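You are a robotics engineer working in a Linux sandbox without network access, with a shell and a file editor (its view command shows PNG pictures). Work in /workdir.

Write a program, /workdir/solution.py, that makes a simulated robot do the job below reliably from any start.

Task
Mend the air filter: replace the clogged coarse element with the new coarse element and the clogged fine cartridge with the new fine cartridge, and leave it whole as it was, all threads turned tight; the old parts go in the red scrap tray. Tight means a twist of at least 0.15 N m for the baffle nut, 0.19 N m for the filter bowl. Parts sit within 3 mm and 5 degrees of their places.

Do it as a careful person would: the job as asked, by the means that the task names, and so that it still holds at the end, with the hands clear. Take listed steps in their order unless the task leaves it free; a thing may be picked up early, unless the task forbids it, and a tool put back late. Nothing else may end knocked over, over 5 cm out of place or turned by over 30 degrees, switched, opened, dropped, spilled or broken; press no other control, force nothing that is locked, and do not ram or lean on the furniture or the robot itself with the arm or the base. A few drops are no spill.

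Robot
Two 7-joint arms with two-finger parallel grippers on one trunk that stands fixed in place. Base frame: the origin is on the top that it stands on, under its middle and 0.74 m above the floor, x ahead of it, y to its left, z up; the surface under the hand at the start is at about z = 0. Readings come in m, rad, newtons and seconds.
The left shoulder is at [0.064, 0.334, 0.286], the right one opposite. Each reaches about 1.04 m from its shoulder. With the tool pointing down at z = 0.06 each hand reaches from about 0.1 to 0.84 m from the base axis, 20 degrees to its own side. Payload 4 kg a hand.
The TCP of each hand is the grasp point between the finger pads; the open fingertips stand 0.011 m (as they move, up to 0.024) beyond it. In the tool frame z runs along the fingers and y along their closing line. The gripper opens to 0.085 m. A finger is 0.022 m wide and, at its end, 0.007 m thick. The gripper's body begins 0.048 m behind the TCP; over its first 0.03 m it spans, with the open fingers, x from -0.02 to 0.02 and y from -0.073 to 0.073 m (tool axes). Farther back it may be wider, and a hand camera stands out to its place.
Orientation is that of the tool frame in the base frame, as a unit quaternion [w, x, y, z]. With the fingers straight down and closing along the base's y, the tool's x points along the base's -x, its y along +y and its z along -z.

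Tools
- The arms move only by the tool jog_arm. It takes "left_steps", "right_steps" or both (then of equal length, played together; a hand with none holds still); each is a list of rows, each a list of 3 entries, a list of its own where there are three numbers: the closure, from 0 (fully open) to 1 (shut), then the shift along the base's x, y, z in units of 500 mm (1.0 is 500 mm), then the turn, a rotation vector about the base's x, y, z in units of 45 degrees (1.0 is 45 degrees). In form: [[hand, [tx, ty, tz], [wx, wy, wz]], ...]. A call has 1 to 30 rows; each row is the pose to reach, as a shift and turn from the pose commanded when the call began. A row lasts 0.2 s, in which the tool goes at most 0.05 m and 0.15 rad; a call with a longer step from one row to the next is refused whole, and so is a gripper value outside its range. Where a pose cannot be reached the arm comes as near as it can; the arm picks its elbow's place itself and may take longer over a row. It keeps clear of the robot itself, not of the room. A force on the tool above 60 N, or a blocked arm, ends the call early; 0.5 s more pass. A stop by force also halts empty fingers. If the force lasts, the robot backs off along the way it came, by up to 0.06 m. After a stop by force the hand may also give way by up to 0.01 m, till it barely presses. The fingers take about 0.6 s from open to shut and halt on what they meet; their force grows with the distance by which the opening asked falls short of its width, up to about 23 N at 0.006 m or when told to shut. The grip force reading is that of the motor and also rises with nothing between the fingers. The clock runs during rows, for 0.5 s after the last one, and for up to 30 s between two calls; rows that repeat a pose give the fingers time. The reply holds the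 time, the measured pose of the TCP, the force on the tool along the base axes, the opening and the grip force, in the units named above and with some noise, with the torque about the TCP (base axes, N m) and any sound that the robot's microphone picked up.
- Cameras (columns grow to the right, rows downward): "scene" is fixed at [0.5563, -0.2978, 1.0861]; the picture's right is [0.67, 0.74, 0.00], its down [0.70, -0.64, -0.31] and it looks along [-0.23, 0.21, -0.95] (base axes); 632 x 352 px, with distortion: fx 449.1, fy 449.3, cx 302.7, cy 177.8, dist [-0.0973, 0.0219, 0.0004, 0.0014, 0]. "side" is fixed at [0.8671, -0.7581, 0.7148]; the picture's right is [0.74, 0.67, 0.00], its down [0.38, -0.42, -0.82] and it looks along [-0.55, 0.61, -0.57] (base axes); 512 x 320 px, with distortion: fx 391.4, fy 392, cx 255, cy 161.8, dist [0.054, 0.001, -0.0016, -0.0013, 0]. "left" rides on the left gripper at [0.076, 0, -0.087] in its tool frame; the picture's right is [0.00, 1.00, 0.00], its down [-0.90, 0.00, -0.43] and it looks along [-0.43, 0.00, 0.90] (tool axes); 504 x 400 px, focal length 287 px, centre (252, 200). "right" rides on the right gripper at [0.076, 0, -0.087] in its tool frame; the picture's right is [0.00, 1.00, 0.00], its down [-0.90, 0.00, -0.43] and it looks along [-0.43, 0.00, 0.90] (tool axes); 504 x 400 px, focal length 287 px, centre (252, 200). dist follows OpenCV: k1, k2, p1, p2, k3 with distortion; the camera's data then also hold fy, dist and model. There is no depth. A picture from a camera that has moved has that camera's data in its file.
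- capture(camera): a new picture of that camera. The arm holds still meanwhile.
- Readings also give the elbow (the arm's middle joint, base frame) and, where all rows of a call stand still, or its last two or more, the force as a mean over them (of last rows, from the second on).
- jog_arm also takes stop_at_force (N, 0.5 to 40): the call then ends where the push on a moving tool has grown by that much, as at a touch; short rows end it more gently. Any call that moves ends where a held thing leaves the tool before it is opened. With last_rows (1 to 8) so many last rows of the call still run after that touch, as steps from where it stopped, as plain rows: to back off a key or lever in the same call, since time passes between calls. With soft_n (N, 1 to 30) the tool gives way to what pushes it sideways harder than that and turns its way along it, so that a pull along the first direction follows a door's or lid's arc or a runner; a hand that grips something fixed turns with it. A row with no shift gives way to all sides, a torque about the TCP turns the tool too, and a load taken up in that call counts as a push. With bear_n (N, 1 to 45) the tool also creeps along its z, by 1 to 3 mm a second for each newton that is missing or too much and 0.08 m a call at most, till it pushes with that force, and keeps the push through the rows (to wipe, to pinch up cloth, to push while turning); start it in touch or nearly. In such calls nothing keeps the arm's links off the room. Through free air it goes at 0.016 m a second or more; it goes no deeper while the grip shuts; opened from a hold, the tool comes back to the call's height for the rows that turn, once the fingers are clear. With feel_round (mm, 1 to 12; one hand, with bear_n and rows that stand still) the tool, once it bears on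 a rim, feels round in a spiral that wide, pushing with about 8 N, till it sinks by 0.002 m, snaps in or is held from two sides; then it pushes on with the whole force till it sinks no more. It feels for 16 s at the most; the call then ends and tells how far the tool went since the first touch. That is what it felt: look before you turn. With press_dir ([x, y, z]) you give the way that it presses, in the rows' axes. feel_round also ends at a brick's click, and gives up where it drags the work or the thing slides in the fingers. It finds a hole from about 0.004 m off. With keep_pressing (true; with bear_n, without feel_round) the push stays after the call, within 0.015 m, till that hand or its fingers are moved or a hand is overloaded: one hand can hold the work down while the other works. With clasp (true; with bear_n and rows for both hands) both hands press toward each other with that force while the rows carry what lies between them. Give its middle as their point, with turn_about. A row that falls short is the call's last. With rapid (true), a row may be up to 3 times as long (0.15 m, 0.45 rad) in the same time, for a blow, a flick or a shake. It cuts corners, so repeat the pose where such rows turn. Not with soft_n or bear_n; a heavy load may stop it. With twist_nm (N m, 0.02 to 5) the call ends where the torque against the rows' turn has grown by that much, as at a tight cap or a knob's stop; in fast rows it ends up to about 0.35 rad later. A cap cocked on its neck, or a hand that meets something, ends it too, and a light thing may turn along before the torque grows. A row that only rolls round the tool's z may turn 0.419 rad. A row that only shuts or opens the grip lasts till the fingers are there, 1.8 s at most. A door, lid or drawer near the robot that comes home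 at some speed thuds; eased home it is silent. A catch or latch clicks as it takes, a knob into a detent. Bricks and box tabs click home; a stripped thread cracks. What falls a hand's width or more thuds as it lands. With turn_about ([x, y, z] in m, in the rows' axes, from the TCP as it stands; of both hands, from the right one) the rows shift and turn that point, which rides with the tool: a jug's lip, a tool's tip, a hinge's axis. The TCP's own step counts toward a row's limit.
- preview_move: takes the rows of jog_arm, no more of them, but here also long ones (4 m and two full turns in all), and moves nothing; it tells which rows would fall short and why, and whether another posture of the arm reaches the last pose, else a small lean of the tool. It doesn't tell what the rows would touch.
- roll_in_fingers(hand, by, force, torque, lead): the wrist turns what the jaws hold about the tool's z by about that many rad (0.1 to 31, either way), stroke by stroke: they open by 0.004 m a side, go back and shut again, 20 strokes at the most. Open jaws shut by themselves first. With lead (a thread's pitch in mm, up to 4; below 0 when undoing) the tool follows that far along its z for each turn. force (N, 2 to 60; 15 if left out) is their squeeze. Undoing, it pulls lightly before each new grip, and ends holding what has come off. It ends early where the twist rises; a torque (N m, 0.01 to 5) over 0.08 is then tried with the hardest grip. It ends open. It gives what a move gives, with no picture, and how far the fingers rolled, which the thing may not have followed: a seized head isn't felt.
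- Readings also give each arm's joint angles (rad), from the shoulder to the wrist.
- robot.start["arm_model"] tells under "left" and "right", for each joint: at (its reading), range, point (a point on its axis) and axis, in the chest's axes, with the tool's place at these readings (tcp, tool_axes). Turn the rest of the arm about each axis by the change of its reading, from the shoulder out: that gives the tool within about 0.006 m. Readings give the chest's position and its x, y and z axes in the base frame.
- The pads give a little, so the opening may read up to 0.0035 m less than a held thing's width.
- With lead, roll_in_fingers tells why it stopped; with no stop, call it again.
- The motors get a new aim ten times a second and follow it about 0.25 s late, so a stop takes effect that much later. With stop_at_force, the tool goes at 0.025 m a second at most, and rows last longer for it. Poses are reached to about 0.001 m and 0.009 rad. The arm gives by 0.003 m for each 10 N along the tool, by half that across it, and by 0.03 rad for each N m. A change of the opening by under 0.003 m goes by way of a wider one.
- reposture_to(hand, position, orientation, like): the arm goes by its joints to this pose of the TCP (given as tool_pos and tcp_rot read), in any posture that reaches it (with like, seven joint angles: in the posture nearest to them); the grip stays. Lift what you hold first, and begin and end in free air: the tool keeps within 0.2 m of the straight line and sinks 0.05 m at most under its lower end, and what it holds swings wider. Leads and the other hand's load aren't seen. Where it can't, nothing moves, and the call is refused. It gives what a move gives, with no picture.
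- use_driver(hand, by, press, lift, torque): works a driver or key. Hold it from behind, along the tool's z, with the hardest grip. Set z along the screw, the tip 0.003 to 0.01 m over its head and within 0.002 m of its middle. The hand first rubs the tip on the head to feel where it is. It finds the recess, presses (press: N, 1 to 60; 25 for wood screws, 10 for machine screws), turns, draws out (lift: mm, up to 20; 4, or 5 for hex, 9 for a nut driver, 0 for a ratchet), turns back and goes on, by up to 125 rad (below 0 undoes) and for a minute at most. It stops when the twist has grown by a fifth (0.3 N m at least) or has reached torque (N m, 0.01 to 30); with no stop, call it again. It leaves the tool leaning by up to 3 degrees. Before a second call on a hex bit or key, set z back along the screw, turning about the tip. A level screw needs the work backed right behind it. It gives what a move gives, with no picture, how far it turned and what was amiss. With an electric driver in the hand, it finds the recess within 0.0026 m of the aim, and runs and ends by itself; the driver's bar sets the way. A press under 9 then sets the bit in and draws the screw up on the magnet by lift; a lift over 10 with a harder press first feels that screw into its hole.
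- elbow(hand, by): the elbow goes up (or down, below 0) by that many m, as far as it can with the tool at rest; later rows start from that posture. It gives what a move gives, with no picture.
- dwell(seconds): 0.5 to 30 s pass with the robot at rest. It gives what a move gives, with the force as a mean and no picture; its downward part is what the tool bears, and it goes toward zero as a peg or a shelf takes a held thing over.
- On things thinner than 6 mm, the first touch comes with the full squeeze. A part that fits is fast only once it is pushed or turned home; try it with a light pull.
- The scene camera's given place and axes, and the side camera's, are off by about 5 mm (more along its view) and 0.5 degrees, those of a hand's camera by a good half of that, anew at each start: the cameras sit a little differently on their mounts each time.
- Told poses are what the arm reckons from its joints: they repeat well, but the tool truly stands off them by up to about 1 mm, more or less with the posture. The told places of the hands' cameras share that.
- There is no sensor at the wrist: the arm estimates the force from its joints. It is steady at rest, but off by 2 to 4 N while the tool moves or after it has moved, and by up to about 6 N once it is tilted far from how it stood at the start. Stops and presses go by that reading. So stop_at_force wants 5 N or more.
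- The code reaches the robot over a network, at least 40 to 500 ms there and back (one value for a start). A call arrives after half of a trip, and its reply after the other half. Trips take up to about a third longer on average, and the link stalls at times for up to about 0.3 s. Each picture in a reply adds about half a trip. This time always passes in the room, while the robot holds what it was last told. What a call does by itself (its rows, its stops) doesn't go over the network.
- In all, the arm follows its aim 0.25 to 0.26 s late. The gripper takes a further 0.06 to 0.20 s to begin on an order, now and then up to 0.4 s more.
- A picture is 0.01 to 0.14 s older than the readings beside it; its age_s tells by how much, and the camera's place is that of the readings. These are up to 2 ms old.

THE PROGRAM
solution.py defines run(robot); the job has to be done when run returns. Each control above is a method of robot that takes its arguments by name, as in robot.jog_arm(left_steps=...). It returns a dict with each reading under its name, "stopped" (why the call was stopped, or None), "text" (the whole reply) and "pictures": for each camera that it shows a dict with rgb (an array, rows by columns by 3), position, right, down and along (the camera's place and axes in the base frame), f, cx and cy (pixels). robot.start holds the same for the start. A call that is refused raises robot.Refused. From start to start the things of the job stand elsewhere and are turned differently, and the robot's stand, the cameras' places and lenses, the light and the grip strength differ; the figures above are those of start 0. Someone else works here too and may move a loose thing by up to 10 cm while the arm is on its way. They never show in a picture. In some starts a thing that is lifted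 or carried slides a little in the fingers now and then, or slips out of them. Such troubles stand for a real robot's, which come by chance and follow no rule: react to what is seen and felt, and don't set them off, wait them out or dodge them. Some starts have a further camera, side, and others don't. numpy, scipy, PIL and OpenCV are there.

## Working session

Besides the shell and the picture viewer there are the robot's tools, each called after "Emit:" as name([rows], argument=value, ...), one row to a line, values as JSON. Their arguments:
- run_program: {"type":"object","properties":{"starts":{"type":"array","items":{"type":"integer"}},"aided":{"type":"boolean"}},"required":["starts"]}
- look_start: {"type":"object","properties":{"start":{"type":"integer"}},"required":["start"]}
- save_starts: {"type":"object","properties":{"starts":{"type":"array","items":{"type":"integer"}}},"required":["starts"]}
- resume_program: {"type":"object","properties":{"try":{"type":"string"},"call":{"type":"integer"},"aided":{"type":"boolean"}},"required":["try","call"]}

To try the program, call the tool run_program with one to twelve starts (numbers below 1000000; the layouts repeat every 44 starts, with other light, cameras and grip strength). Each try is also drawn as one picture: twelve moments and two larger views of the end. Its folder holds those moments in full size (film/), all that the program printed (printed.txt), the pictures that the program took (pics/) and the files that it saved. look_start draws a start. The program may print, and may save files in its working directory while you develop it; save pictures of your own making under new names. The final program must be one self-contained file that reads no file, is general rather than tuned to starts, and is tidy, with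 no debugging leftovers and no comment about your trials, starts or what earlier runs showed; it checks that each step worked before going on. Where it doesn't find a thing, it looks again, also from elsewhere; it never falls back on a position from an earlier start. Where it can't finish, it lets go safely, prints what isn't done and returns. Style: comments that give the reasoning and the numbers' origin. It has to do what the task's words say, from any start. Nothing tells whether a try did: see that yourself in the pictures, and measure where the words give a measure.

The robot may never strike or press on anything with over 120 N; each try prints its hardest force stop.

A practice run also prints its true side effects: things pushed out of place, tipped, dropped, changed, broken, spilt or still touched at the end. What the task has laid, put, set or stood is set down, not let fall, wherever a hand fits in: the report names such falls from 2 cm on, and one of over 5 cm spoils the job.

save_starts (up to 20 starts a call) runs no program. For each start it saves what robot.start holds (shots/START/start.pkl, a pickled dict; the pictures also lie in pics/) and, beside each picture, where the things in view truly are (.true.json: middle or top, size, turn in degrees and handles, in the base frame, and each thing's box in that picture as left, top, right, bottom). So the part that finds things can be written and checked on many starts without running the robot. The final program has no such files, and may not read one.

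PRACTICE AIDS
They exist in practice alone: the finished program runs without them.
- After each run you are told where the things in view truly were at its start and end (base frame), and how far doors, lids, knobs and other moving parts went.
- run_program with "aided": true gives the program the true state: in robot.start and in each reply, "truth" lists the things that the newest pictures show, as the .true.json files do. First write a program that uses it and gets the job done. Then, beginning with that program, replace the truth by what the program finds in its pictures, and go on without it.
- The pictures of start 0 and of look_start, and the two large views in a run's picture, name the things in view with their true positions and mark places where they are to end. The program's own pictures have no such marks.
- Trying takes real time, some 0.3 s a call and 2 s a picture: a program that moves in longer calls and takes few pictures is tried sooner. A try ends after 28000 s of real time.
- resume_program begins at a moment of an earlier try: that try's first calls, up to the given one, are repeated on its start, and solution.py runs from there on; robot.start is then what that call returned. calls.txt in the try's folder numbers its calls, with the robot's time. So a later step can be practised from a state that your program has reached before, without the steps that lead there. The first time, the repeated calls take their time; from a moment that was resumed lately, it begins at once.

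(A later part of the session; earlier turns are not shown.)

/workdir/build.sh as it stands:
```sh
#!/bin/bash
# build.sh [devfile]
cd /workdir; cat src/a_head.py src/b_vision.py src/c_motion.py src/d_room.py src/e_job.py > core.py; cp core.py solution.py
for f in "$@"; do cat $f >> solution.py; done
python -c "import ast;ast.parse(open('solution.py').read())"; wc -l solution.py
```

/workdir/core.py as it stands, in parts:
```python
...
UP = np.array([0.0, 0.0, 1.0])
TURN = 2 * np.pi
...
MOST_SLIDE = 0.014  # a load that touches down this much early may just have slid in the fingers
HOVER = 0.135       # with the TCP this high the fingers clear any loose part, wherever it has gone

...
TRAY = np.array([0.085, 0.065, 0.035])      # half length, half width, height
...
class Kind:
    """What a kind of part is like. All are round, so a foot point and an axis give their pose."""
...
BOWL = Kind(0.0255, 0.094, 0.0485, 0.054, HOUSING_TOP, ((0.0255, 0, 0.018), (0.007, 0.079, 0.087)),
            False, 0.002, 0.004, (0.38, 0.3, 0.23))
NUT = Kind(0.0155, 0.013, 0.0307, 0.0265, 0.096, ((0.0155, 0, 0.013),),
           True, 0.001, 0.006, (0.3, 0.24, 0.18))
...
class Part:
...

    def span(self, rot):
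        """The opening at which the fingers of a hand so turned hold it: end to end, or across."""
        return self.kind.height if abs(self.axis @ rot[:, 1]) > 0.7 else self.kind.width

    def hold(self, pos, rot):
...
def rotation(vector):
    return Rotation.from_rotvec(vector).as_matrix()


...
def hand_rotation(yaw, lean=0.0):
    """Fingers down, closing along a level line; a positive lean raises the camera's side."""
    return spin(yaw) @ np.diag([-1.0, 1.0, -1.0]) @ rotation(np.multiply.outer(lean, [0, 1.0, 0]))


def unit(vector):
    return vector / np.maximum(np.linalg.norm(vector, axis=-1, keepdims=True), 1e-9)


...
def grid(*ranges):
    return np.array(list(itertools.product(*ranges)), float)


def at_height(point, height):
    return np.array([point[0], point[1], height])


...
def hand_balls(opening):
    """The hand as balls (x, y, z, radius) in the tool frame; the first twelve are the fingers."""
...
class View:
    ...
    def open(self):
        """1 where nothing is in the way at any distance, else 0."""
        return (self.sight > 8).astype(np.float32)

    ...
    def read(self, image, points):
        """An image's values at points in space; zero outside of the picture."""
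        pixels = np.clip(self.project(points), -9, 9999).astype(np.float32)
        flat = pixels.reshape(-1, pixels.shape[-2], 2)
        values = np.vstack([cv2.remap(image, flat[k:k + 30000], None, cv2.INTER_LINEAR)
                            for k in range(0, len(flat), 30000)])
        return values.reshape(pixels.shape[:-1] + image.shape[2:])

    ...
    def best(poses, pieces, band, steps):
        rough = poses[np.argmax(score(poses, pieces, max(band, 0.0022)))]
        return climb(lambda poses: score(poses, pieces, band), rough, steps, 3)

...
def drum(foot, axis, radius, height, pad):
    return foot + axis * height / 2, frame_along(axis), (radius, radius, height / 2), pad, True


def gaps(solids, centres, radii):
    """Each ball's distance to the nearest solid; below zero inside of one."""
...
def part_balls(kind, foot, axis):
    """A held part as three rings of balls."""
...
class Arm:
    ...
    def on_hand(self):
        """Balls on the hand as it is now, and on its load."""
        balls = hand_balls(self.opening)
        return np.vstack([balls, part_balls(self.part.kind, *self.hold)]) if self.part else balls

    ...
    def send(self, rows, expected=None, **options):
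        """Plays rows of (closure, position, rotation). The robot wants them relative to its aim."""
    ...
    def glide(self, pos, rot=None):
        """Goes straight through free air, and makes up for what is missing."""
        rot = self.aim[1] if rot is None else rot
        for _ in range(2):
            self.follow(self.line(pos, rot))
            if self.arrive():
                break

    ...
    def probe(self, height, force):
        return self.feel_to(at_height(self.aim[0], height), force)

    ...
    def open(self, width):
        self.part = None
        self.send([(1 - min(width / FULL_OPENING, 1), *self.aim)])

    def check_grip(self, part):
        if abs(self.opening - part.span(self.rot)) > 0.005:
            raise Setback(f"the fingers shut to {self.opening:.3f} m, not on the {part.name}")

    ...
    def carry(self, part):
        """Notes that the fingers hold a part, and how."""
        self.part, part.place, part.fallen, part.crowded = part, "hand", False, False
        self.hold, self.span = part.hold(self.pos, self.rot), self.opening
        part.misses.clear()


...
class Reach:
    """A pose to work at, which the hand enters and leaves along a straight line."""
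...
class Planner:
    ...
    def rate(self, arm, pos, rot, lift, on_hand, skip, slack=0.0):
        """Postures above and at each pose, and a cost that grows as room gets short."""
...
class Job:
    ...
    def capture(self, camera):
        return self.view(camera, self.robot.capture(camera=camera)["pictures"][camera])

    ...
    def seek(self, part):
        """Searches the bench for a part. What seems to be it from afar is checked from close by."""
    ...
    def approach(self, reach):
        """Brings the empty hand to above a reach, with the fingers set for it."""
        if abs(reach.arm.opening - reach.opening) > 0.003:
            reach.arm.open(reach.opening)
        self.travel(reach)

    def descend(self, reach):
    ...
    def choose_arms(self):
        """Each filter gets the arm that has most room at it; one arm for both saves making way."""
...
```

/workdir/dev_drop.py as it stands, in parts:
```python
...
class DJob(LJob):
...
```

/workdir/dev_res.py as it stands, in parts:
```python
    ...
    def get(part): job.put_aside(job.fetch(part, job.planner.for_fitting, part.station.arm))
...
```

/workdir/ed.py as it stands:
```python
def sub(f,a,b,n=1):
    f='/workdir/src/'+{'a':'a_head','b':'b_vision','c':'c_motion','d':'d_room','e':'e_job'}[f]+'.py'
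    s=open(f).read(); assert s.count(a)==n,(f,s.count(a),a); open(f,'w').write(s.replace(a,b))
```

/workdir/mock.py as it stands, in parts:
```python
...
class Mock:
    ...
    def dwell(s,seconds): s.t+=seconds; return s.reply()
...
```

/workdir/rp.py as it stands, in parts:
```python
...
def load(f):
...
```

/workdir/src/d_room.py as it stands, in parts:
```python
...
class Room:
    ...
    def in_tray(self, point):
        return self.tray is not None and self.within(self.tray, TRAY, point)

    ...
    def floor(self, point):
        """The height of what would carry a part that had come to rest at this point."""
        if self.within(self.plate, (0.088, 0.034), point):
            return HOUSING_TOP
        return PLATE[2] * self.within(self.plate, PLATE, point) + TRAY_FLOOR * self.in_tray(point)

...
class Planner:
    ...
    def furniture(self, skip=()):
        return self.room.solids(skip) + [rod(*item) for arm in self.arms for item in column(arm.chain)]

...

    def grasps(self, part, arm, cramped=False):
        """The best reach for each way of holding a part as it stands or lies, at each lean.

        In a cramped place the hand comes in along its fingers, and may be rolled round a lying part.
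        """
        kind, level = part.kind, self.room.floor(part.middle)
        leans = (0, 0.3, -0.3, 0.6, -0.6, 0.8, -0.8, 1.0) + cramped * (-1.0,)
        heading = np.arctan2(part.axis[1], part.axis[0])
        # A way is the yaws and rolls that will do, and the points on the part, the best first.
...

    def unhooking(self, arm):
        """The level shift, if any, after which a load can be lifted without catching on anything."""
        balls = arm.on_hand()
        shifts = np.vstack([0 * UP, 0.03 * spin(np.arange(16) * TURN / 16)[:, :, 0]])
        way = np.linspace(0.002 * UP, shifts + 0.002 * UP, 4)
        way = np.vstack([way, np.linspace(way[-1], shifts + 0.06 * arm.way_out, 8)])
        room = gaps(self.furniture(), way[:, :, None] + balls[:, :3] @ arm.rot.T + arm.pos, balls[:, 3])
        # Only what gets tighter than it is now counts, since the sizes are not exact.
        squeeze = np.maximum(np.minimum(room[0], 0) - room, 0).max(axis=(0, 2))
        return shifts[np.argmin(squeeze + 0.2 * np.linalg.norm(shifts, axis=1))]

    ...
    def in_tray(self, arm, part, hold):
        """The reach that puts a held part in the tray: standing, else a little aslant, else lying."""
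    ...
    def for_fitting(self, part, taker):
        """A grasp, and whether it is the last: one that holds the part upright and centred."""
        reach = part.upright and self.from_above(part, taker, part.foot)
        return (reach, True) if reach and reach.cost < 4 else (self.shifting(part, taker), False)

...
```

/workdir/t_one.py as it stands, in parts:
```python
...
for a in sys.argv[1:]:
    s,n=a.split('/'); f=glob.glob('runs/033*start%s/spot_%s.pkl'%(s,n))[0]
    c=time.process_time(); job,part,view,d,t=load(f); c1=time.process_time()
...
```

```bash
cd /workdir && cut -c1-175 runs/035_start2224/log.txt | head -50; echo; grep -v "capture\|SPOT.*False" runs/034_start2219/log.txt | cut -c1-165 | head -60
```

```text
RECOVER
STEP get ["coarse filter's bowl"]
  1  125.2 capture<look<tour<seek capture {'camera': 'right'}
   SPOT coarse filter's bowl right False False true ([0.294, -0.162, 0.025], 92) err False
  2  125.2 capture<look<tour<seek capture {'camera': 'scene'}
   SPOT coarse filter's bowl scene [ 0.301 -0.155  0.026] [-0.13  0.99  0.  ] true ([0.294, -0.162, 0.025], 92) err [7. 7. 0.]
  3  131.9 jog_arm<drive<go<travel cpu2 r p(0.2615 -0.1548 0.1598) y-2.36 tl0.006 o0.0508 F(-0 -1 1) T0.08 q3 0.36 q7 0.17 n16
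  4  131.9 capture<look<inspect<seek capture {'camera': 'right'}
   SPOT coarse filter's bowl right [ 0.293 -0.161  0.026] [-0.04  1.    0.  ] true ([0.294, -0.162, 0.025], 92) err [-1.  1.  0.]
  5  134.4 jog_arm<open<approach<fetch l p(-0.0485 0.7359 0.4391) y-2.91 tl0.000 o0.0705 F(0 -0 1) T0.03 q3 0.07 q7 1.62 n1
  6  138.1 jog_arm<drive<go<make_way r p(0.2321 -0.4292 0.4406) y2.61 tl0.006 o0.0508 F(-1 -1 0) T0.05 q3 0.57 q7 -0.46 n14
  7  143.7 jog_arm<drive<go<travel l p(0.5234 0.3533 0.3466) y2.31 tl0.472 o0.0705 F(1 2 -1) T-0.13 q3 -0.52 q7 1.15 n21
  8  148.6 jog_arm<drive<go<travel l p(0.3423 -0.0829 0.1356) y1.90 tl0.734 o0.0705 F(1 2 -1) T0.04 q3 -0.75 q7 1.06 n18
  9  148.6 capture<look<look_around<fetch capture {'camera': 'left'}
   SPOT coarse filter's bowl left [ 0.294 -0.162  0.026] [-0.03  1.    0.  ] true ([0.294, -0.162, 0.025], 92) err [-0.  0.  0.]
 10  152.7 drive<go<travel<approach l:repo p(0.3439 -0.0842 0.1351) y1.89 tl0.734 o0.0705 F(-1 1 -2) T0.05 q3 -0.03 q7 1.57
 11  153.5 jog_arm<glide<drive<go l p(0.3442 -0.0844 0.1344) y1.89 tl0.734 o0.0705 F(-0 2 -2) T0.06 q3 -0.03 q7 1.57 n1
 12  159.2 jog_arm<feel_to<descend<grasp l p(0.3000 -0.1587 0.0376) y1.90 tl0.733 o0.0705 F(1 1 -2) T-0.08 q3 -0.16 q7 1.71 n4
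 13  164.8 jog_arm<shut<grasp<fetch l p(0.3003 -0.1592 0.0393) y1.89 tl0.735 o0.0516 F(0 2 2) T-0.06 q3 -0.16 q7 1.71 n1
 14  166.2 jog_arm<glide<grasp<fetch l p(0.3199 -0.1239 0.0827) y1.89 tl0.728 o0.0516 F(1 1 -3) T-0.10 q3 -0.09 q7 1.64 n4
 15  171.4 jog_arm<drive<go<travel l p(0.2492 0.2381 0.2243) y2.61 tl0.403 o0.0481 F(1 -0 -0) T-0.10 q3 0.47 q7 0.76 n21
 16  176.1 jog_arm<drive<go<travel l p(0.3273 0.3921 0.1692) y-1.75 tl0.900 o0.0481 F(-0 3 -3) T-0.36 q3 0.96 q7 0.44 n21
 17  178.1 jog_arm<drive<go<travel l p(0.3290 0.4704 0.1144) y-0.78 tl0.963 o0.0481 F(-2 2 -2) T-0.20 q3 0.96 q7 0.19 n7
 18  178.1 capture<look<look_around<set_down capture {'camera': 'left'}
 19  181.7 drive<go<travel<set_down l:repo p(0.3496 0.3912 0.1143) y-0.78 tl0.965 o0.0481 F(-2 4 -2) T-0.30 q3 -0.01 q7 0.03
 20  182.5 jog_arm<glide<drive<go l p(0.3490 0.3903 0.1144) y-0.79 tl0.964 o0.0481 F(-0 2 -2) T-0.34 q3 -0.01 q7 0.04 n1
 21  182.5 capture<look<look_around<set_down capture {'camera': 'left'}
 22  183.6 jog_arm<drive<go<travel l p(0.3492 0.3904 0.1145) y-0.79 tl0.961 o0.0481 F(-0 2 -4) T-0.36 q3 -0.01 q7 0.04 n1
 23  186.9 jog_arm<feel_to<probe<lower l p(0.3494 0.3903 0.0561) y-0.79 tl0.962 o0.0481 F(-1 4 -0) T-0.26 q3 -0.01 q7 0.29 n4 STOP stopped in row 4 (left hand): the force on t
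 24  188.0 jog_arm<feel_to<probe<lower l p(0.3492 0.3901 0.0558) y-0.79 tl0.971 o0.0481 F(-3 3 1) T-0.16 q3 -0.01 q7 0.30 n1 STOP stopped in row 1 (left hand): the force on th
 25  189.2 jog_arm<open<let_go<touch_down l p(0.3493 0.3901 0.0559) y-0.79 tl0.962 o0.0647 F(-2 3 -2) T-0.22 q3 -0.01 q7 0.29 n1
 26  190.3 jog_arm<glide<let_go<touch_down l p(0.3485 0.3903 0.1144) y-0.79 tl0.962 o0.0647 F(-1 3 -2) T-0.46 q3 0.01 q7 0.04 n2
 27  191.3 jog_arm<open<approach<fetch l p(0.3485 0.3903 0.1145) y-0.79 tl0.962 o0.0728 F(-2 3 -2) T-0.36 q3 0.01 q7 0.04 n1
 28  196.8 jog_arm<drive<go<travel l p(0.3095 0.3745 0.1131) y-2.72 tl0.228 o0.0728 F(0 0 -0) T-0.06 q3 -0.12 q7 0.05 n21
 29  198.4 jog_arm<drive<go<travel l p(0.3595 0.3799 0.1345) y-3.14 tl0.004 o0.0728 F(0 -0 -0) T0.02 q3 -0.16 q7 0.09 n5
 30  198.4 capture<look<look_around<fetch capture {'camera': 'left'}
   SPOT coarse filter's bowl left [0.358 0.385 0.047] [0. 0. 1.] true ([0.356, 0.384, 0.047], 0) err [2. 1. 0.]
 31  200.0 jog_arm<drive<go<travel l p(0.3568 0.3853 0.1343) y2.95 tl0.004 o0.0728 F(-0 -1 0) T-0.08 q3 -0.20 q7 0.29 n2
 32  203.8 jog_arm<feel_to<descend<grasp l p(0.3573 0.3858 0.0537) y2.95 tl0.004 o0.0731 F(1 0 0) T0.01 q3 -0.12 q7 0.21 n3
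 33  205.5 jog_arm<shut<grasp<fetch l p(0.3567 0.3857 0.0543) y2.95 tl0.003 o0.0487 F(2 -1 1) T-0.05 q3 -0.12 q7 0.21 n1
 34  209.6 jog_arm<regrip<grasp<fetch l p(0.3577 0.3854 0.0541) y-1.77 tl0.003 o0.0484 F(1 0 0) T-0.18 q3 0.26 q7 -0.83 n11
 35  210.9 jog_arm<glide<grasp<fetch l p(0.3571 0.3853 0.1143) y-1.77 tl0.004 o0.0484 F(-2 -0 -0) T-0.01 q3 0.39 q7 -0.95 n3
 36  212.8 jog_arm<drive<go<travel l p(0.3602 0.3800 0.1191) y-2.35 tl0.006 o0.0484 F(0 1 0) T-0.07 q3 0.24 q7 -0.48 n6
 37  212.8 capture<look<look_around<set_down capture {'camera': 'left'}
 38  215.5 jog_arm<drive<go<travel l p(0.3402 0.4594 0.1188) y-2.36 tl0.002 o0.0484 F(-0 -1 -0) T-0.03 q3 0.26 q7 -0.20 n5
 39  215.5 capture<look<look_around<set_down capture {'camera': 'left'}
 40  220.9 jog_arm<drive<go<travel l p(0.4116 0.3154 0.3616) y-2.98 tl0.022 o0.0484 F(2 -1 1) T-0.05 q3 0.03 q7 -0.21 n21
 41  225.6 jog_arm<drive<go<travel l p(0.2724 -0.0581 0.3278) y1.95 tl0.025 o0.0484 F(1 0 -0) T-0.13 q3 -0.47 q7 -0.04 n21
 42  230.4 jog_arm<drive<go<travel l p(0.0205 -0.1610 0.1581) y1.18 tl0.002 o0.0484 F(-2 -1 -0) T-0.09 q3 -0.61 q7 -0.03 n21
 43  231.4 jog_arm<drive<go<travel l p(0.0203 -0.1600 0.1191) y1.18 tl0.002 o0.0484 F(0 1 -0) T-0.03 q3 -0.58 q7 -0.06 n2

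RECOVER
STEP get ["coarse filter's bowl"]
   SPOT coarse filter's bowl left [ 0.213 -0.025  0.033] [ 0.1   0.97 -0.2 ] true ([0.209, -0.024, 0.028], 102) err [ 4. -1.  5.]
  2  111.8 jog_arm<drive<go<travel l p(0.1846 0.0034 0.1602) y2.35 tl0.008 o0.0496 F(-2 -1 1) T-0.03 q3 -0.05 q7 -0.44 n3
   SPOT coarse filter's bowl left [ 0.212 -0.026  0.033] [ 0.1   0.98 -0.2 ] true ([0.209, -0.024, 0.028], 102) err [ 3. -2.  5.]
  4  113.9 jog_arm<open<approach<fetch r p(0.4388 -0.5821 0.3386) y-0.00 tl0.000 o0.0712 F(-2 1 -2) T0.15 q3 0.54 q7 -2.38 n1
  5  118.6 jog_arm<drive<go<make_way l p(0.2535 0.3817 0.4400) y-2.87 tl0.004 o0.0496 F(-1 -0 -1) T0.00 q3 0.45 q7 -0.28 n15
  6  120.3 drive<go<travel<approach r:repo p(0.4387 -0.5824 0.4287) y-0.00 tl0.000 o0.0712 F(-1 0 -2) T0.12 q3 0.56 q7 -2.39
  7  128.6 drive<go<travel<approach r:repo p(0.2118 -0.0200 0.2651) y-1.68 tl0.803 o0.0712 F(1 2 -1) T0.04 q3 -0.03 q7 0.20
  8  130.2 drive<go<travel<approach r:repo p(0.2121 -0.0200 0.1351) y-1.68 tl0.804 o0.0712 F(1 2 -1) T0.12 q3 -0.02 q7 0.15
  9  131.1 jog_arm<glide<drive<go r p(0.2121 -0.0201 0.1350) y-1.66 tl0.800 o0.0712 F(1 2 -3) T0.15 q3 -0.02 q7 0.16 n1
   SPOT coarse filter's bowl right [ 0.397 -0.499  0.026] [-0.9  -0.44  0.  ] true ([0.209, -0.024, 0.028], 102) err [ 188. -475.   -3.]
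 12  138.0 jog_arm<drive<go<travel cpu2 r p(0.3125 -0.4145 0.1600) y-3.14 tl0.004 o0.0712 F(-2 1 -2) T0.24 q3 0.47 q7 0.45 n19
   SPOT coarse filter's bowl right [ 0.348 -0.552  0.026] [-0.4   0.92  0.  ] true ([0.209, -0.024, 0.028], 102) err [ 139. -528.   -3.]
 14  142.8 drive<go<travel<visit cpu2 r:repo p(0.3190 -0.5235 0.1596) y2.35 tl0.002 o0.0712 F(-0 -0 -2) T0.03 q3 -0.01 q7 -0.15
 15  143.7 jog_arm<glide<drive<go r p(0.3198 -0.5240 0.1602) y2.35 tl0.004 o0.0712 F(-1 2 -2) T0.00 q3 -0.01 q7 -0.15 n1
   SPOT coarse filter's bowl scene [ 0.216 -0.002  0.033] [-0.03  0.98  0.2 ] true ([0.209, -0.024, 0.028], 102) err [ 7. 22.  5.]
 18  149.6 jog_arm<drive<go<make_way cpu2 r p(0.3574 -0.6276 0.3405) y2.35 tl0.002 o0.0712 F(-0 2 -2) T-0.06 q3 0.06 q7 0.02 n6
 19  153.4 drive<go<travel<visit l:repo p(0.2162 0.1174 0.1598) y2.36 tl0.004 o0.0496 F(-1 1 -0) T-0.09 q3 -0.06 q7 -0.17
 20  155.0 jog_arm<glide<drive<go l p(0.2158 0.1182 0.1600) y2.35 tl0.006 o0.0496 F(-2 2 -0) T-0.08 q3 -0.06 q7 -0.14 n1
   SPOT coarse filter's bowl left [ 0.203 -0.021  0.026] [0.37 0.93 0.  ] true ([0.209, -0.024, 0.028], 102) err [-6.  3. -3.]
 22  159.3 jog_arm<drive<go<make_way l p(0.2535 0.3819 0.3405) y-2.88 tl0.004 o0.0496 F(-1 1 1) T-0.13 q3 0.43 q7 -0.25 n11
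 23  164.1 jog_arm<drive<go<travel r p(0.2205 -0.0244 0.2670) y-2.01 tl0.582 o0.0712 F(-0 1 -2) T0.19 q3 -0.63 q7 -0.26 n21
 24  165.5 jog_arm<drive<go<travel r p(0.2042 -0.0186 0.1343) y-1.95 tl0.601 o0.0712 F(-0 1 -1) T0.22 q3 -0.60 q7 -0.31 n4
   SPOT coarse filter's bowl right [ 0.209 -0.023  0.033] [ 0.08  0.98 -0.2 ] true ([0.209, -0.024, 0.028], 102) err [-0.  1.  5.]
 26  169.2 drive<go<make_way<travel l:repo p(0.2530 0.3816 0.4405) y-2.88 tl0.004 o0.0496 F(-1 0 -0) T0.02 q3 0.01 q7 -0.01
 27  170.1 jog_arm<glide<drive<go l p(0.2529 0.3817 0.4395) y-2.87 tl0.006 o0.0496 F(-2 1 -2) T-0.01 q3 0.01 q7 -0.00 n1
 28  172.3 drive<go<travel<approach r:repo p(0.2093 -0.0175 0.1352) y-1.65 tl0.798 o0.0712 F(1 4 -1) T-0.04 q3 -0.02 q7 0.16
 29  173.1 jog_arm<glide<drive<go r p(0.2093 -0.0176 0.1353) y-1.65 tl0.796 o0.0712 F(1 3 -3) T0.03 q3 -0.02 q7 0.16 n1
 30  177.3 jog_arm<feel_to<descend<grasp r p(0.2089 -0.0186 0.0453) y-1.65 tl0.797 o0.0712 F(1 3 -2) T0.00 q3 -0.02 q7 0.13 n3
 31  179.0 jog_arm<shut<grasp<fetch r p(0.2089 -0.0185 0.0453) y-1.65 tl0.803 o0.0492 F(2 1 -2) T-0.16 q3 -0.02 q7 0.13 n1
 32  180.4 jog_arm<glide<grasp<fetch r p(0.2097 -0.0183 0.1063) y-1.65 tl0.803 o0.0488 F(0 2 -2) T-0.09 q3 -0.03 q7 0.14 n4
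 33  185.6 jog_arm<drive<go<travel r p(0.2680 0.1655 0.1559) y-1.90 tl0.751 o0.0488 F(-3 -0 -2) T-0.01 q3 0.01 q7 -0.03 n21
 34  187.6 jog_arm<drive<go<travel r p(0.2753 0.1678 0.1138) y-1.96 tl0.966 o0.0488 F(-1 1 -2) T0.08 q3 0.01 q7 -0.02 n7
 36  188.9 jog_arm<drive<go<travel r p(0.2745 0.1678 0.1138) y-1.96 tl0.965 o0.0488 F(-0 -0 -1) T0.18 q3 0.01 q7 -0.02 n1
 37  192.3 jog_arm<feel_to<probe<lower r p(0.2747 0.1680 0.0556) y-1.97 tl0.972 o0.0488 F(-2 0 0) T0.06 q3 0.01 q7 -0.01 n4 STOP stopped in row 4 (right hand): the f
 38  193.5 jog_arm<feel_to<probe<lower r p(0.2748 0.1685 0.0555) y-1.97 tl0.974 o0.0488 F(-1 0 -0) T0.09 q3 0.01 q7 -0.01 n1 STOP stopped in row 1 (right hand): the 
 39  194.5 jog_arm<open<let_go<touch_down r p(0.2747 0.1672 0.0550) y-1.97 tl0.966 o0.0644 F(-1 -0 -1) T0.22 q3 0.01 q7 -0.00 n1
 40  195.5 jog_arm<glide<let_go<touch_down r p(0.2745 0.1658 0.1143) y-1.97 tl0.966 o0.0644 F(-1 1 -0) T-0.06 q3 -0.00 q7 0.00 n2
 41  196.3 jog_arm<glide<let_go<touch_down r p(0.2746 0.1684 0.1137) y-1.97 tl0.975 o0.0644 F(-2 -1 -0) T0.05 q3 -0.01 q7 -0.00 n1
 42  197.5 jog_arm<open<approach<fetch l p(0.2529 0.3817 0.4395) y-2.87 tl0.006 o0.0728 F(-2 1 0) T-0.06 q3 0.01 q7 -0.00 n1
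 43  202.8 jog_arm<drive<go<make_way r p(0.3502 -0.2529 0.4399) y-2.88 tl0.004 o0.0644 F(-1 1 -1) T0.12 q3 0.12 q7 -0.00 n18
 44  205.8 jog_arm<drive<go<travel l p(0.2795 0.1806 0.1346) y-2.94 tl0.006 o0.0728 F(-2 0 0) T-0.02 q3 -0.42 q7 -0.95 n11
   SPOT coarse filter's bowl left [0.264 0.148 0.026] [-0.18 -0.98  0.  ] true ([0.261, 0.148, 0.025], 92) err [3. 0. 0.]
 46  209.1 jog_arm<open<approach<fetch r p(0.3498 -0.2530 0.4397) y-2.88 tl0.004 o0.0704 F(-1 1 -2) T0.10 q3 0.12 q7 -0.00 n1
 47  214.0 drive<go<make_way<travel l:repo p(0.1681 0.7364 0.3400) y-0.22 tl0.002 o0.0728 F(-3 0 -1) T0.10 q3 0.08 q7 -1.58
 48  214.8 jog_arm<glide<drive<go l p(0.1688 0.7348 0.3399) y-0.24 tl0.000 o0.0728 F(-2 2 -1) T0.09 q3 0.08 q7 -1.57 n1
 49  219.6 jog_arm<drive<go<travel r p(0.3994 0.1344 0.2326) y-1.85 tl0.775 o0.0704 F(-1 0 -1) T0.00 q3 -0.17 q7 -1.40 n21
 50  221.6 jog_arm<drive<go<travel r p(0.2642 0.1453 0.1346) y-1.75 tl0.595 o0.0704 F(-0 -1 -1) T-0.01 q3 -0.20 q7 -0.98 n5
   SPOT coarse filter's bowl right [0.26  0.149 0.033] [-0.19 -0.96 -0.2 ] true ([0.261, 0.148, 0.025], 92) err [-1.  1.  8.]
 52  224.6 jog_arm<drive<go<travel r p(0.2587 0.1427 0.1346) y-1.78 tl0.801 o0.0704 F(-1 0 0) T-0.08 q3 0.26 q7 -0.41 n3
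 53  228.8 jog_arm<feel_to<descend<grasp r p(0.2588 0.1432 0.0466) y-1.78 tl0.803 o0.0704 F(0 -1 -0) T0.24 q3 0.30 q7 -0.26 n3
 54  230.6 jog_arm<shut<grasp<fetch r p(0.2586 0.1429 0.0461) y-1.77 tl0.799 o0.0484 F(-1 -0 -1) T0.11 q3 0.30 q7 -0.26 n1
 55  232.0 jog_arm<glide<grasp<fetch r p(0.2590 0.1430 0.1064) y-1.77 tl0.800 o0.0484 F(-1 -1 -2) T0.07 q3 0.28 q7 -0.33 n3
 56  237.0 jog_arm<drive<go<travel r p(0.3199 -0.0602 0.0923) y3.05 tl0.096 o0.0484 F(0 0 -2) T-0.07 q3 -0.17 q7 -0.90 n21
 57  241.6 jog_arm<drive<go<travel r p(0.2096 0.0498 0.1146) y2.37 tl0.975 o0.0484 F(-1 1 -2) T0.15 q3 -0.51 q7 -0.56 n20
 59  245.8 drive<go<travel<set_down r:repo p(0.2135 0.0655 0.1152) y-2.75 tl0.969 o0.0484 F(0 4 -3) T0.35 q3 -0.02 q7 -0.43
 60  246.6 jog_arm<glide<drive<go r p(0.2133 0.0656 0.1150) y-2.75 tl0.976 o0.0484 F(1 3 -3) T0.39 q3 -0.02 q7 -0.43 n1
 61  250.2 jog_arm<feel_to<probe<lower r p(0.2131 0.0658 0.0518) y-2.75 tl0.978 o0.0484 F(0 3 -3) T0.51 q3 -0.02 q7 -0.39 n4 STOP stopped in row 4 (right hand): the 
 62  251.2 jog_arm<open<let_go<touch_down r p(0.2130 0.0657 0.0519) y-2.74 tl0.972 o0.0652 F(1 2 -2) T0.32 q3 -0.03 q7 -0.39 n1
```

View /workdir/runs/035_start2224/film.png

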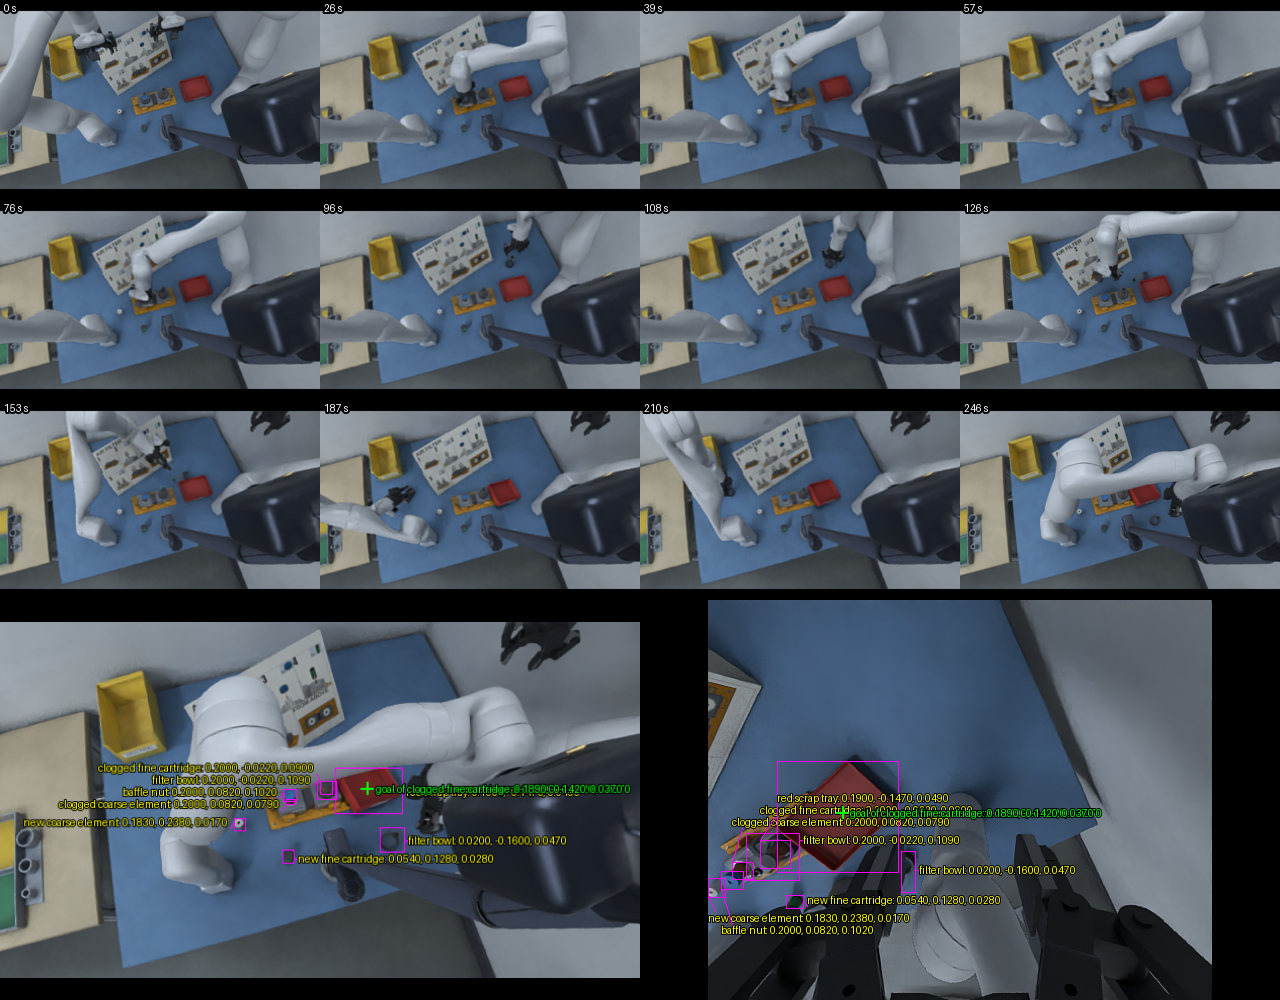

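```bash
cd /workdir && cat > dev_plug.py <<'EOF'


# ---- DEV plug grasp
_run = run
def run(robot):
    def attempt(s, step, *a):
        if step.__name__ != 'get': return DJob_attempt(s, step, *a)
        part = a[0]; s.seek(part); print(part.foot, part.axis)
        heading = np.arctan2(part.axis[1], part.axis[0]); best = None
        for arm in s.arms:
            rot = hand_rotation(heading + np.array([0, np.pi]))
            pos = at_height(part.foot + 0.091 * part.axis, 0.0235 + 0.017)
            post, cost = s.planner.rate(arm, pos, rot, 0.09 * UP, hand_balls(0.026), (part,), 0.005)
            k = np.argmin(cost); print(arm.side, cost)
            if best is None or cost[k] < best.cost: best = Reach(arm, pos, rot[k], 0.09 * UP, 0.026, post[k], cost[k])
        arm = best.arm; s.approach(best); s.descend(best); arm.send([(1.0, *arm.aim)]); print('opening', arm.opening)
        def tr():
            s.robot.capture(camera='scene'); s.robot.capture(camera=arm.side); print([(t['centre'], t.get('tilt')) for t in s.robot.last if t['name'] == 'filter bowl'], arm.opening, arm.pos.round(3))
        tr(); arm.glide(best.pos + 0.06 * UP); tr(); arm.glide(best.pos + (0.06, 0, 0.06)); tr(); s.robot.dwell(seconds=10); tr()
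        arm.probe(best.pos[2], 8); arm.open(0.03); arm.glide(at_height(arm.pos, 0.15)); tr()
        return True
    global DJob_attempt
    DJob_attempt = DJob.attempt; DJob.attempt = attempt
    _run(robot)
EOF
./build.sh dev_log.py dev_drop.py dev_res.py dev_plug.py
```

```text
2382 solution.py
```

Emit:
resume_program(try="033_start2224", call=43, aided=true)

```text
start 2224: the program ran to its end; ended at 164 s after 27 calls; force stops 0; side effects: none; picture: runs/037_start2224/film.png
truly, at the start (base frame, m): new coarse element middle [0.183, 0.238, 0.017], turned 71.0 degrees; new fine cartridge middle [0.054, 0.128, 0.028], turned 41.0 degrees; baffle nut middle [0.2, 0.082, 0.102], turned -90.0 degrees; filter bowl middle [0.2, 0.082, 0.109], turned -90.0 degrees; filter bowl middle [0.2, -0.022, 0.109], turned -90.0 degrees; clogged coarse element middle [0.2, 0.082, 0.079], turned -90.0 degrees; clogged fine cartridge middle [0.2, -0.022, 0.09], turned -90.0 degrees; red scrap tray top [0.205, -0.23, 0.004], turned -90.0 degrees; filter leaflet middle [0.455, 0.067, 0.133], turned -69.0 degrees; red scrap tray middle [0.205, -0.23, 0.018], turned -90.0 degrees
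truly, at the end (base frame, m): new coarse element middle [0.183, 0.238, 0.017], turned 71.0 degrees; new fine cartridge middle [0.054, 0.128, 0.028], turned 41.0 degrees; baffle nut middle [0.2, 0.082, 0.102], turned -90.0 degrees; filter bowl middle [0.351, -0.163, 0.025], turned 3.0 degrees; filter bowl middle [0.2, -0.022, 0.109], turned -90.0 degrees; clogged coarse element middle [0.2, 0.082, 0.079], turned -90.0 degrees; clogged fine cartridge middle [0.2, -0.022, 0.09], turned -90.0 degrees; red scrap tray top [0.203, -0.23, 0.004], turned -89.0 degrees; filter leaflet middle [0.456, 0.067, 0.133], turned -69.0 degrees; red scrap tray middle [0.203, -0.23, 0.018], turned -89.0 degrees
['arm_model', 'chest axes', 'pictures'] ['right']
[ 0.29465742 -0.20797704  0.0255    ] [-0.04453542  0.99900781  0.        ]
left [0.86478164        inf]
right [1.24397807 0.85139033]
opening 0.0148
[([0.294, -0.163, 0.025], 92), ([0.2, -0.022, 0.109], 0)] 0.0148 [ 0.29  -0.117  0.04 ]
[([0.294, -0.163, 0.085], 92), ([0.2, -0.022, 0.109], 0)] 0.0148 [ 0.291 -0.117  0.101]
[([0.354, -0.163, 0.085], 92), ([0.2, -0.022, 0.109], 0)] 0.0148 [ 0.351 -0.117  0.1  ]
[([0.354, -0.163, 0.085], 91), ([0.2, -0.022, 0.109], 0)] 0.0148 [ 0.351 -0.117  0.1  ]
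[([0.351, -0.163, 0.025], 92), ([0.2, -0.022, 0.109], 0)] 0.0304 [ 0.351 -0.117  0.15 ]
OK 38 [ 0.295 -0.208  0.026]
```

```bash
cd /workdir && python - <<'EOF'
from ed import sub
sub('a','''    def span(self, rot):
        """The opening at which the fingers of a hand so turned hold it: end to end, or across."""
        return self.kind.height if abs(self.axis @ rot[:, 1]) > 0.7 else self.kind.width
''','''    def span(self, pos, rot):
        """The opening at which the fingers hold it: end to end, by a bowl's plug, or across."""
        if abs(self.axis @ rot[:, 1]) > 0.7:
            return self.kind.height
        by_plug = self.lying and (pos + PINCH * rot[:, 2] - self.foot) @ self.axis > PLUG_GRIP - 0.01
        return PLUG_WIDTH if by_plug else self.kind.width
''')
sub('a','''HOVER = 0.135 ''','''PINCH = 0.017       # a part that is hard to get at is held this far past the TCP, by the pads' ends
HOVER = 0.135 ''')
sub('a','''NUT = Kind(''','''PLUG_GRIP, PLUG_WIDTH = 0.0895, 0.0148      # pads this far from a bowl's foot just clear its dome
NUT = Kind(''')
sub('c','part.span(self.rot)','part.span(self.pos, self.rot)')
s=open('src/d_room.py').read()
i=s.index('    def grasps(self'); j=s.index('    def unhooking(')
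s=s[:i]+'''    def ways(self, part, cramped):
        """The ways of holding a part: the leans, yaws and rolls that will do, and points on it.

        In a cramped place the hand may be rolled round a lying part, and a bowl taken by its plug.
        """
        kind, heading = part.kind, np.arctan2(part.axis[1], part.axis[0])
        leans = (0, 0.3, -0.3, 0.6, -0.6, 0.8, -0.8, 1.0) + cramped * (-1.0,)
        if not part.lying:
            return [(leans, np.arange(24) * TURN / 24, [0], [part.foot + (kind.grip - PINCH) * UP])]
        shares = (1, 0.7, 1.3) + cramped * (0.4, 1.6)
        rolls = (0,) + cramped * (-0.45, -0.25, 0.25, 0.45)
        points = part.foot + np.outer(shares, part.axis * min(kind.height / 2, 0.04))
        ways = [(leans, [yaw], rolls, points) for yaw in (heading, heading + np.pi)]
        if kind is not BOWL:        # end to end, if it has rolled against something
            points = part.middle + np.outer((0, 0.005, -0.005), np.cross(UP, part.axis))
            ways.append((leans, [heading - np.pi / 2, heading + np.pi / 2], [0], points))
        elif cramped:
            ways.append(([0], [heading, heading + np.pi], rolls + (-0.7, 0.7),
                         [part.foot + PLUG_GRIP * part.axis]))
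        return ways

    def spoiled(self, part, pos, rot, span, opening):
        """Which poses would strike a part with the palm, or grip the tray's wall along with it."""
        balls = np.vstack([hand_balls(span)[:4], hand_balls(opening)])
        centres = balls[:, :3] @ rot.transpose(0, 2, 1) + pos[:, None]
        body = drum(part.foot, part.axis, part.kind.radius, part.kind.height, 0.002)
        tips = centres[:, :8]
        beyond = self.room.in_tray(tips) != self.room.in_tray(part.middle)
        return ((gaps([body], centres[:, 16:], balls[16:, 3]) < 0).any(axis=1)
                | (beyond & (tips[..., 2] < TRAY[2] + 0.008)).any(axis=1))

    def grasps(self, part, arm, cramped):
        """The best reach for each way of holding a part as it stands or lies, at each lean."""
        kind, level, reaches = part.kind, self.room.floor(part.middle), []
        # The solids are padded. Where the part itself is, there must be room for a finger as well.
        balls = part_balls(kind, part.foot, part.axis)
        room = gaps(self.furniture((part,)), balls[:, :3], balls[:, 3]).min()
        slack = np.clip(0.006 - room, 0, 0.016)
        for *angles, points in self.ways(part, cramped):
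            lean, yaw, roll, which = grid(*angles, range(len(points))).T
            rot = rotation(np.outer(roll, part.axis)) @ hand_rotation(yaw, lean)
            pos = np.array(points)[which.astype(int)]
            # The pads end 6 mm past the point, and their corners stay 3 mm above the floor.
            lowest = level + 0.003 + 0.006 * np.cos(lean) + 0.012 * np.abs(np.sin(lean))
            pos[:, 2] = np.maximum(pos[:, 2], lowest)
            pos -= PINCH * rot[:, :, 2]
            # Into a cramped place the hand comes along its fingers, else straight down.
            way_out = -rot[:, :, 2] if cramped else UP[None]
            lift = way_out * np.clip((HOVER - pos[:, 2:]) / way_out[:, 2:], 0.07, 0.13)
            best, span = {}, part.span(pos[0], rot[0])
            for spare in (0.022, 0.012):
                opening = span + spare
                postures, cost = self.rate(arm, pos, rot, lift, hand_balls(opening), (part,), slack)
                cost[self.spoiled(part, pos, rot, span, opening)] = np.inf
                cost += (2 * np.abs(lean) + 3 * np.abs(roll) + 80 * (0.022 - spare)
                         + (span != kind.width) + (which > 0) + (which > 2))
                for k in np.flatnonzero(np.isfinite(cost)):
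                    if lean[k] not in best or cost[k] < best[lean[k]].cost:
                        best[lean[k]] = Reach(arm, pos[k], rot[k], lift[k], opening, postures[k],
                                              cost[k])
            reaches += best.values()
        return reaches

'''+s[j:]
open('src/d_room.py','w').write(s)
EOF
./build.sh; cat > t_un.py <<'EOF'
import rp
from rp import *
job,part,view,d,t=load('runs/033_start2219/spot_001.pkl'); job.choose_arms()
for foot,axis in (((0.209,-0.023,0.033),(0.08,0.98,-0.2)),((0.209,-0.024,0.028),(0.08,0.98,-0.2)),((0.209,-0.024,0.0255),(0.08,0.99,0))):
    part.axis=unit(np.array(axis)); part.foot=np.array(foot)-0.047*part.axis; part.place='bench'
    r,_=job.planner.for_fitting(part,part.station.arm); arm=r.arm
    arm.readings[arm.side+'_tool_pos']=r.pos; arm.readings[arm.side+'_tcp_rot']=np.roll(Rotation.from_matrix(r.rot).as_quat(),1); arm.readings[arm.side+'_opening']=0.0485
    arm.carry(part); arm.way_out=unit(r.lift); print(r.pos,r.cost,job.planner.unhooking(arm), part.foot, job.room.plate)
    balls=arm.on_hand()
    for s in ((0,0,0),(0,0.03,0)):
        way=np.vstack([np.linspace(0.002*UP,s+0.002*UP,4),np.linspace(s+0.002*UP,s+0.06*UP,8)])
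        room=gaps(job.planner.furniture(),way[:,None]+balls[:,:3]@arm.rot.T+arm.pos,balls[:,3]); print((1000*room.min(axis=1)).round(), (1000*(np.minimum(room[0],0)-room).max(axis=1)).round())
    arm.part=None
EOF
python t_un.py; grep -n "SPOT" runs/034_start2219/log.txt | head -5; cat pic.py | head -20
```

```text
2219 solution.py
[ 0.20943411 -0.01768217  0.04623928] 1.8780984207417835 [0. 0. 0.] [ 0.20525272 -0.06890419  0.0423682 ] [ 0.19979096 -0.17076804  4.70941856]
[-14. -14. -14. -14. -14. -14. -11.  -2.   6.   9.  13.  19.] [  0.   0.   0.   0.   0.   0.  -0.  -5. -13. -15. -19. -25.]
[-14.  -4.   6.  15.  15.  16.  16.  17.  21.  26.  32.  39.] [  0.  -3. -12. -20. -20. -21. -22. -23. -27. -32. -38. -45.]
[ 0.20943411 -0.01868217  0.04123928] 1.8811844990312672 [0. 0. 0.] [ 0.20525272 -0.06990419  0.0373682 ] [ 0.19979096 -0.17076804  4.70941856]
[ -9.  -9.  -9.  -9.  -9. -15. -15.  -7.   1.   6.   9.  15.] [  0.   0.   0.   0.   0.   6.   6.  -1.  -8. -12. -15. -20.]
[-9. -4.  5. 11. 11. 15. 15. 15. 17. 22. 27. 34.] [  0.  -2. -11. -16. -16. -20. -20. -21. -23. -28. -33. -40.]
[ 0.20920933 -0.02140952  0.03953071] 1.513244984268984 [0.0114805  0.02771639 0.        ] [ 0.20521436 -0.07084729  0.0255    ] [ 0.19979096 -0.17076804  4.70941856]
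[-12. -12. -12. -12. -12.  -9. -12. -12. -10.  -1.   7.  10.] [  0.   0.   0.   0.   0.   4.  10.  10.   7.  -1. -10. -13.]
[-12.  -3.  -2.   4.   4.  10.  17.  17.  17.  19.  22.  27.] [  0.   0.  -0.  -7.  -7. -13. -19. -19. -20. -21. -25. -30.]
4:   SPOT coarse filter's bowl left [ 0.213 -0.025  0.033] [ 0.1   0.97 -0.2 ] true ([0.209, -0.024, 0.028], 102) err [ 4. -1.  5.]
7:   SPOT coarse filter's bowl left [ 0.212 -0.026  0.033] [ 0.1   0.98 -0.2 ] true ([0.209, -0.024, 0.028], 102) err [ 3. -2.  5.]
15:   SPOT coarse filter's bowl right False False true ([0.209, -0.024, 0.028], 102) err False
17:   SPOT coarse filter's bowl right [ 0.397 -0.499  0.026] [-0.9  -0.44  0.  ] true ([0.209, -0.024, 0.028], 102) err [ 188. -475.   -3.]
20:   SPOT coarse filter's bowl right False False true ([0.209, -0.024, 0.028], 102) err False
import glob,re,sys,os
def pics(d):
    calls=[int(l.split()[0]) for l in open(d+'/calls.txt') if l.rstrip().endswith('capture')]
    fs=[f for f in sorted(glob.glob(d+'/pics/*.png'),key=lambda f:int(os.path.basename(f).split('_')[0])) if not os.path.basename(f).startswith('000')]
    return calls,fs
if __name__=='__main__':
    c,f=pics(sys.argv[1]); print(len(c),len(f))
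    if len(sys.argv)>2:
        m=dict(zip(c,f)); os.system('python mos.py v/m.png 3 0.9 '+' '.join(m[int(k)] for k in sys.argv[2:]))
```

```bash
cd /workdir && python - <<'EOF'
from ed import sub
sub('d','''        # Only what gets tighter than it is now counts, since the sizes are not exact.
        squeeze = np.maximum(np.minimum(room[0], 0) - room, 0).max(axis=(0, 2))
        return shifts[np.argmin(squeeze + 0.2 * np.linalg.norm(shifts, axis=1))]
''','''        overlap = np.maximum(-room.min(axis=2), 0).mean(axis=0)
        return shifts[np.argmin(overlap + 0.05 * np.linalg.norm(shifts, axis=1))]
''')
EOF
./build.sh; python t_un.py | grep -v "^\[ *-\?[0-9]*\. "; python - <<'EOF'
import glob,pickle
for f in sorted(glob.glob('/workdir/runs/034*/spot_*.pkl')):
    d=pickle.load(open(f,'rb')); print(f[-7:-4],d['call'],d['camera'],d['near'],end='; ')
EOF
sed -i "s#'runs/033\*start%s#'runs/0*%s#" t_one.py; python t_one.py 34_start2219/003 34_start2219/004 34_start2219/005 34_start2219/008
```

```text
2218 solution.py
[ 0.20943411 -0.01768217  0.04623928] 1.8780984207417835 [6.66133815e-18 3.00000000e-02 0.00000000e+00] [ 0.20525272 -0.06890419  0.0423682 ] [ 0.19979096 -0.17076804  4.70941856]
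[ 0.20943411 -0.01868217  0.04123928] 1.8811844990312672 [6.66133815e-18 3.00000000e-02 0.00000000e+00] [ 0.20525272 -0.06990419  0.0373682 ] [ 0.19979096 -0.17076804  4.70941856]
[ 0.20920933 -0.02140952  0.03953071] 1.513244984268984 [6.66133815e-18 3.00000000e-02 0.00000000e+00] [ 0.20521436 -0.07084729  0.0255    ] [ 0.19979096 -0.17076804  4.70941856]
001 1 left 0.0; 002 3 left 0.18; 003 10 right 0.18; 004 11 right 0.0; 005 13 right 0.18; 006 11 right 0.0; 007 16 right 0.18; 008 11 right 0.0; 009 17 scene 0.0; 010 21 left 0.18; 011 25 right 0.18; 34_start2219/003 near 0.18 misses 0 ([0.209, -0.024, 0.028], 102) time 0.0 0.5 8
  0.59 [ 0.206 -0.024  0.033] [ 0.18  0.96 -0.2 ] [0.18 0.59 1.   0.5  0.48 0.5 ]
  0.36 [0.206 0.014 0.047] [0. 0. 1.] [-0.    0.07  0.36  0.35  0.81  1.  ]
  0.33 [ 0.22  -0.01   0.047] [0. 0. 1.] [0.04 0.21 0.59 0.32 0.8  1.  ]
34_start2219/004 near 0.0 misses 0 ([0.209, -0.024, 0.028], 102) time 0.0 1.2 44
  0.61 [ 0.348 -0.554  0.026] [-0.41  0.91  0.  ] [0.45 0.64 0.61 0.49 0.83 0.75]
  0.59 [ 0.346 -0.543  0.026] [-0.38  0.93  0.  ] [0.39 0.59 0.64 0.53 0.88 0.75]
  0.57 [ 0.365 -0.556  0.026] [0.05 1.   0.  ] [0.5  0.7  0.64 0.45 0.65 0.75]
34_start2219/005 near 0.18 misses 0 ([0.209, -0.024, 0.028], 102) time 0.0 0.3 10
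  0.36 [ 0.404 -0.517  0.026] [-0.96 -0.27  0.  ] [0.   0.16 0.16 0.   0.06 1.  ]
  0.29 [ 0.268 -0.468  0.026] [ 0.28 -0.96  0.  ] [0.05 0.37 1.   0.28 0.57 1.  ]
  0.14 [ 0.454 -0.493  0.047] [0. 0. 1.] [0.   0.14 0.14 0.   0.   0.  ]
34_start2219/008 near 0.0 misses 0 ([0.209, -0.024, 0.028], 102) time 0.0 1.4 44
  0.61 [ 0.348 -0.554  0.026] [-0.41  0.91  0.  ] [0.45 0.64 0.61 0.49 0.83 0.75]
  0.59 [ 0.346 -0.543  0.026] [-0.38  0.93  0.  ] [0.39 0.59 0.64 0.53 0.88 0.75]
  0.57 [ 0.365 -0.556  0.026] [0.05 1.   0.  ] [0.5  0.7  0.64 0.45 0.65 0.75]
```

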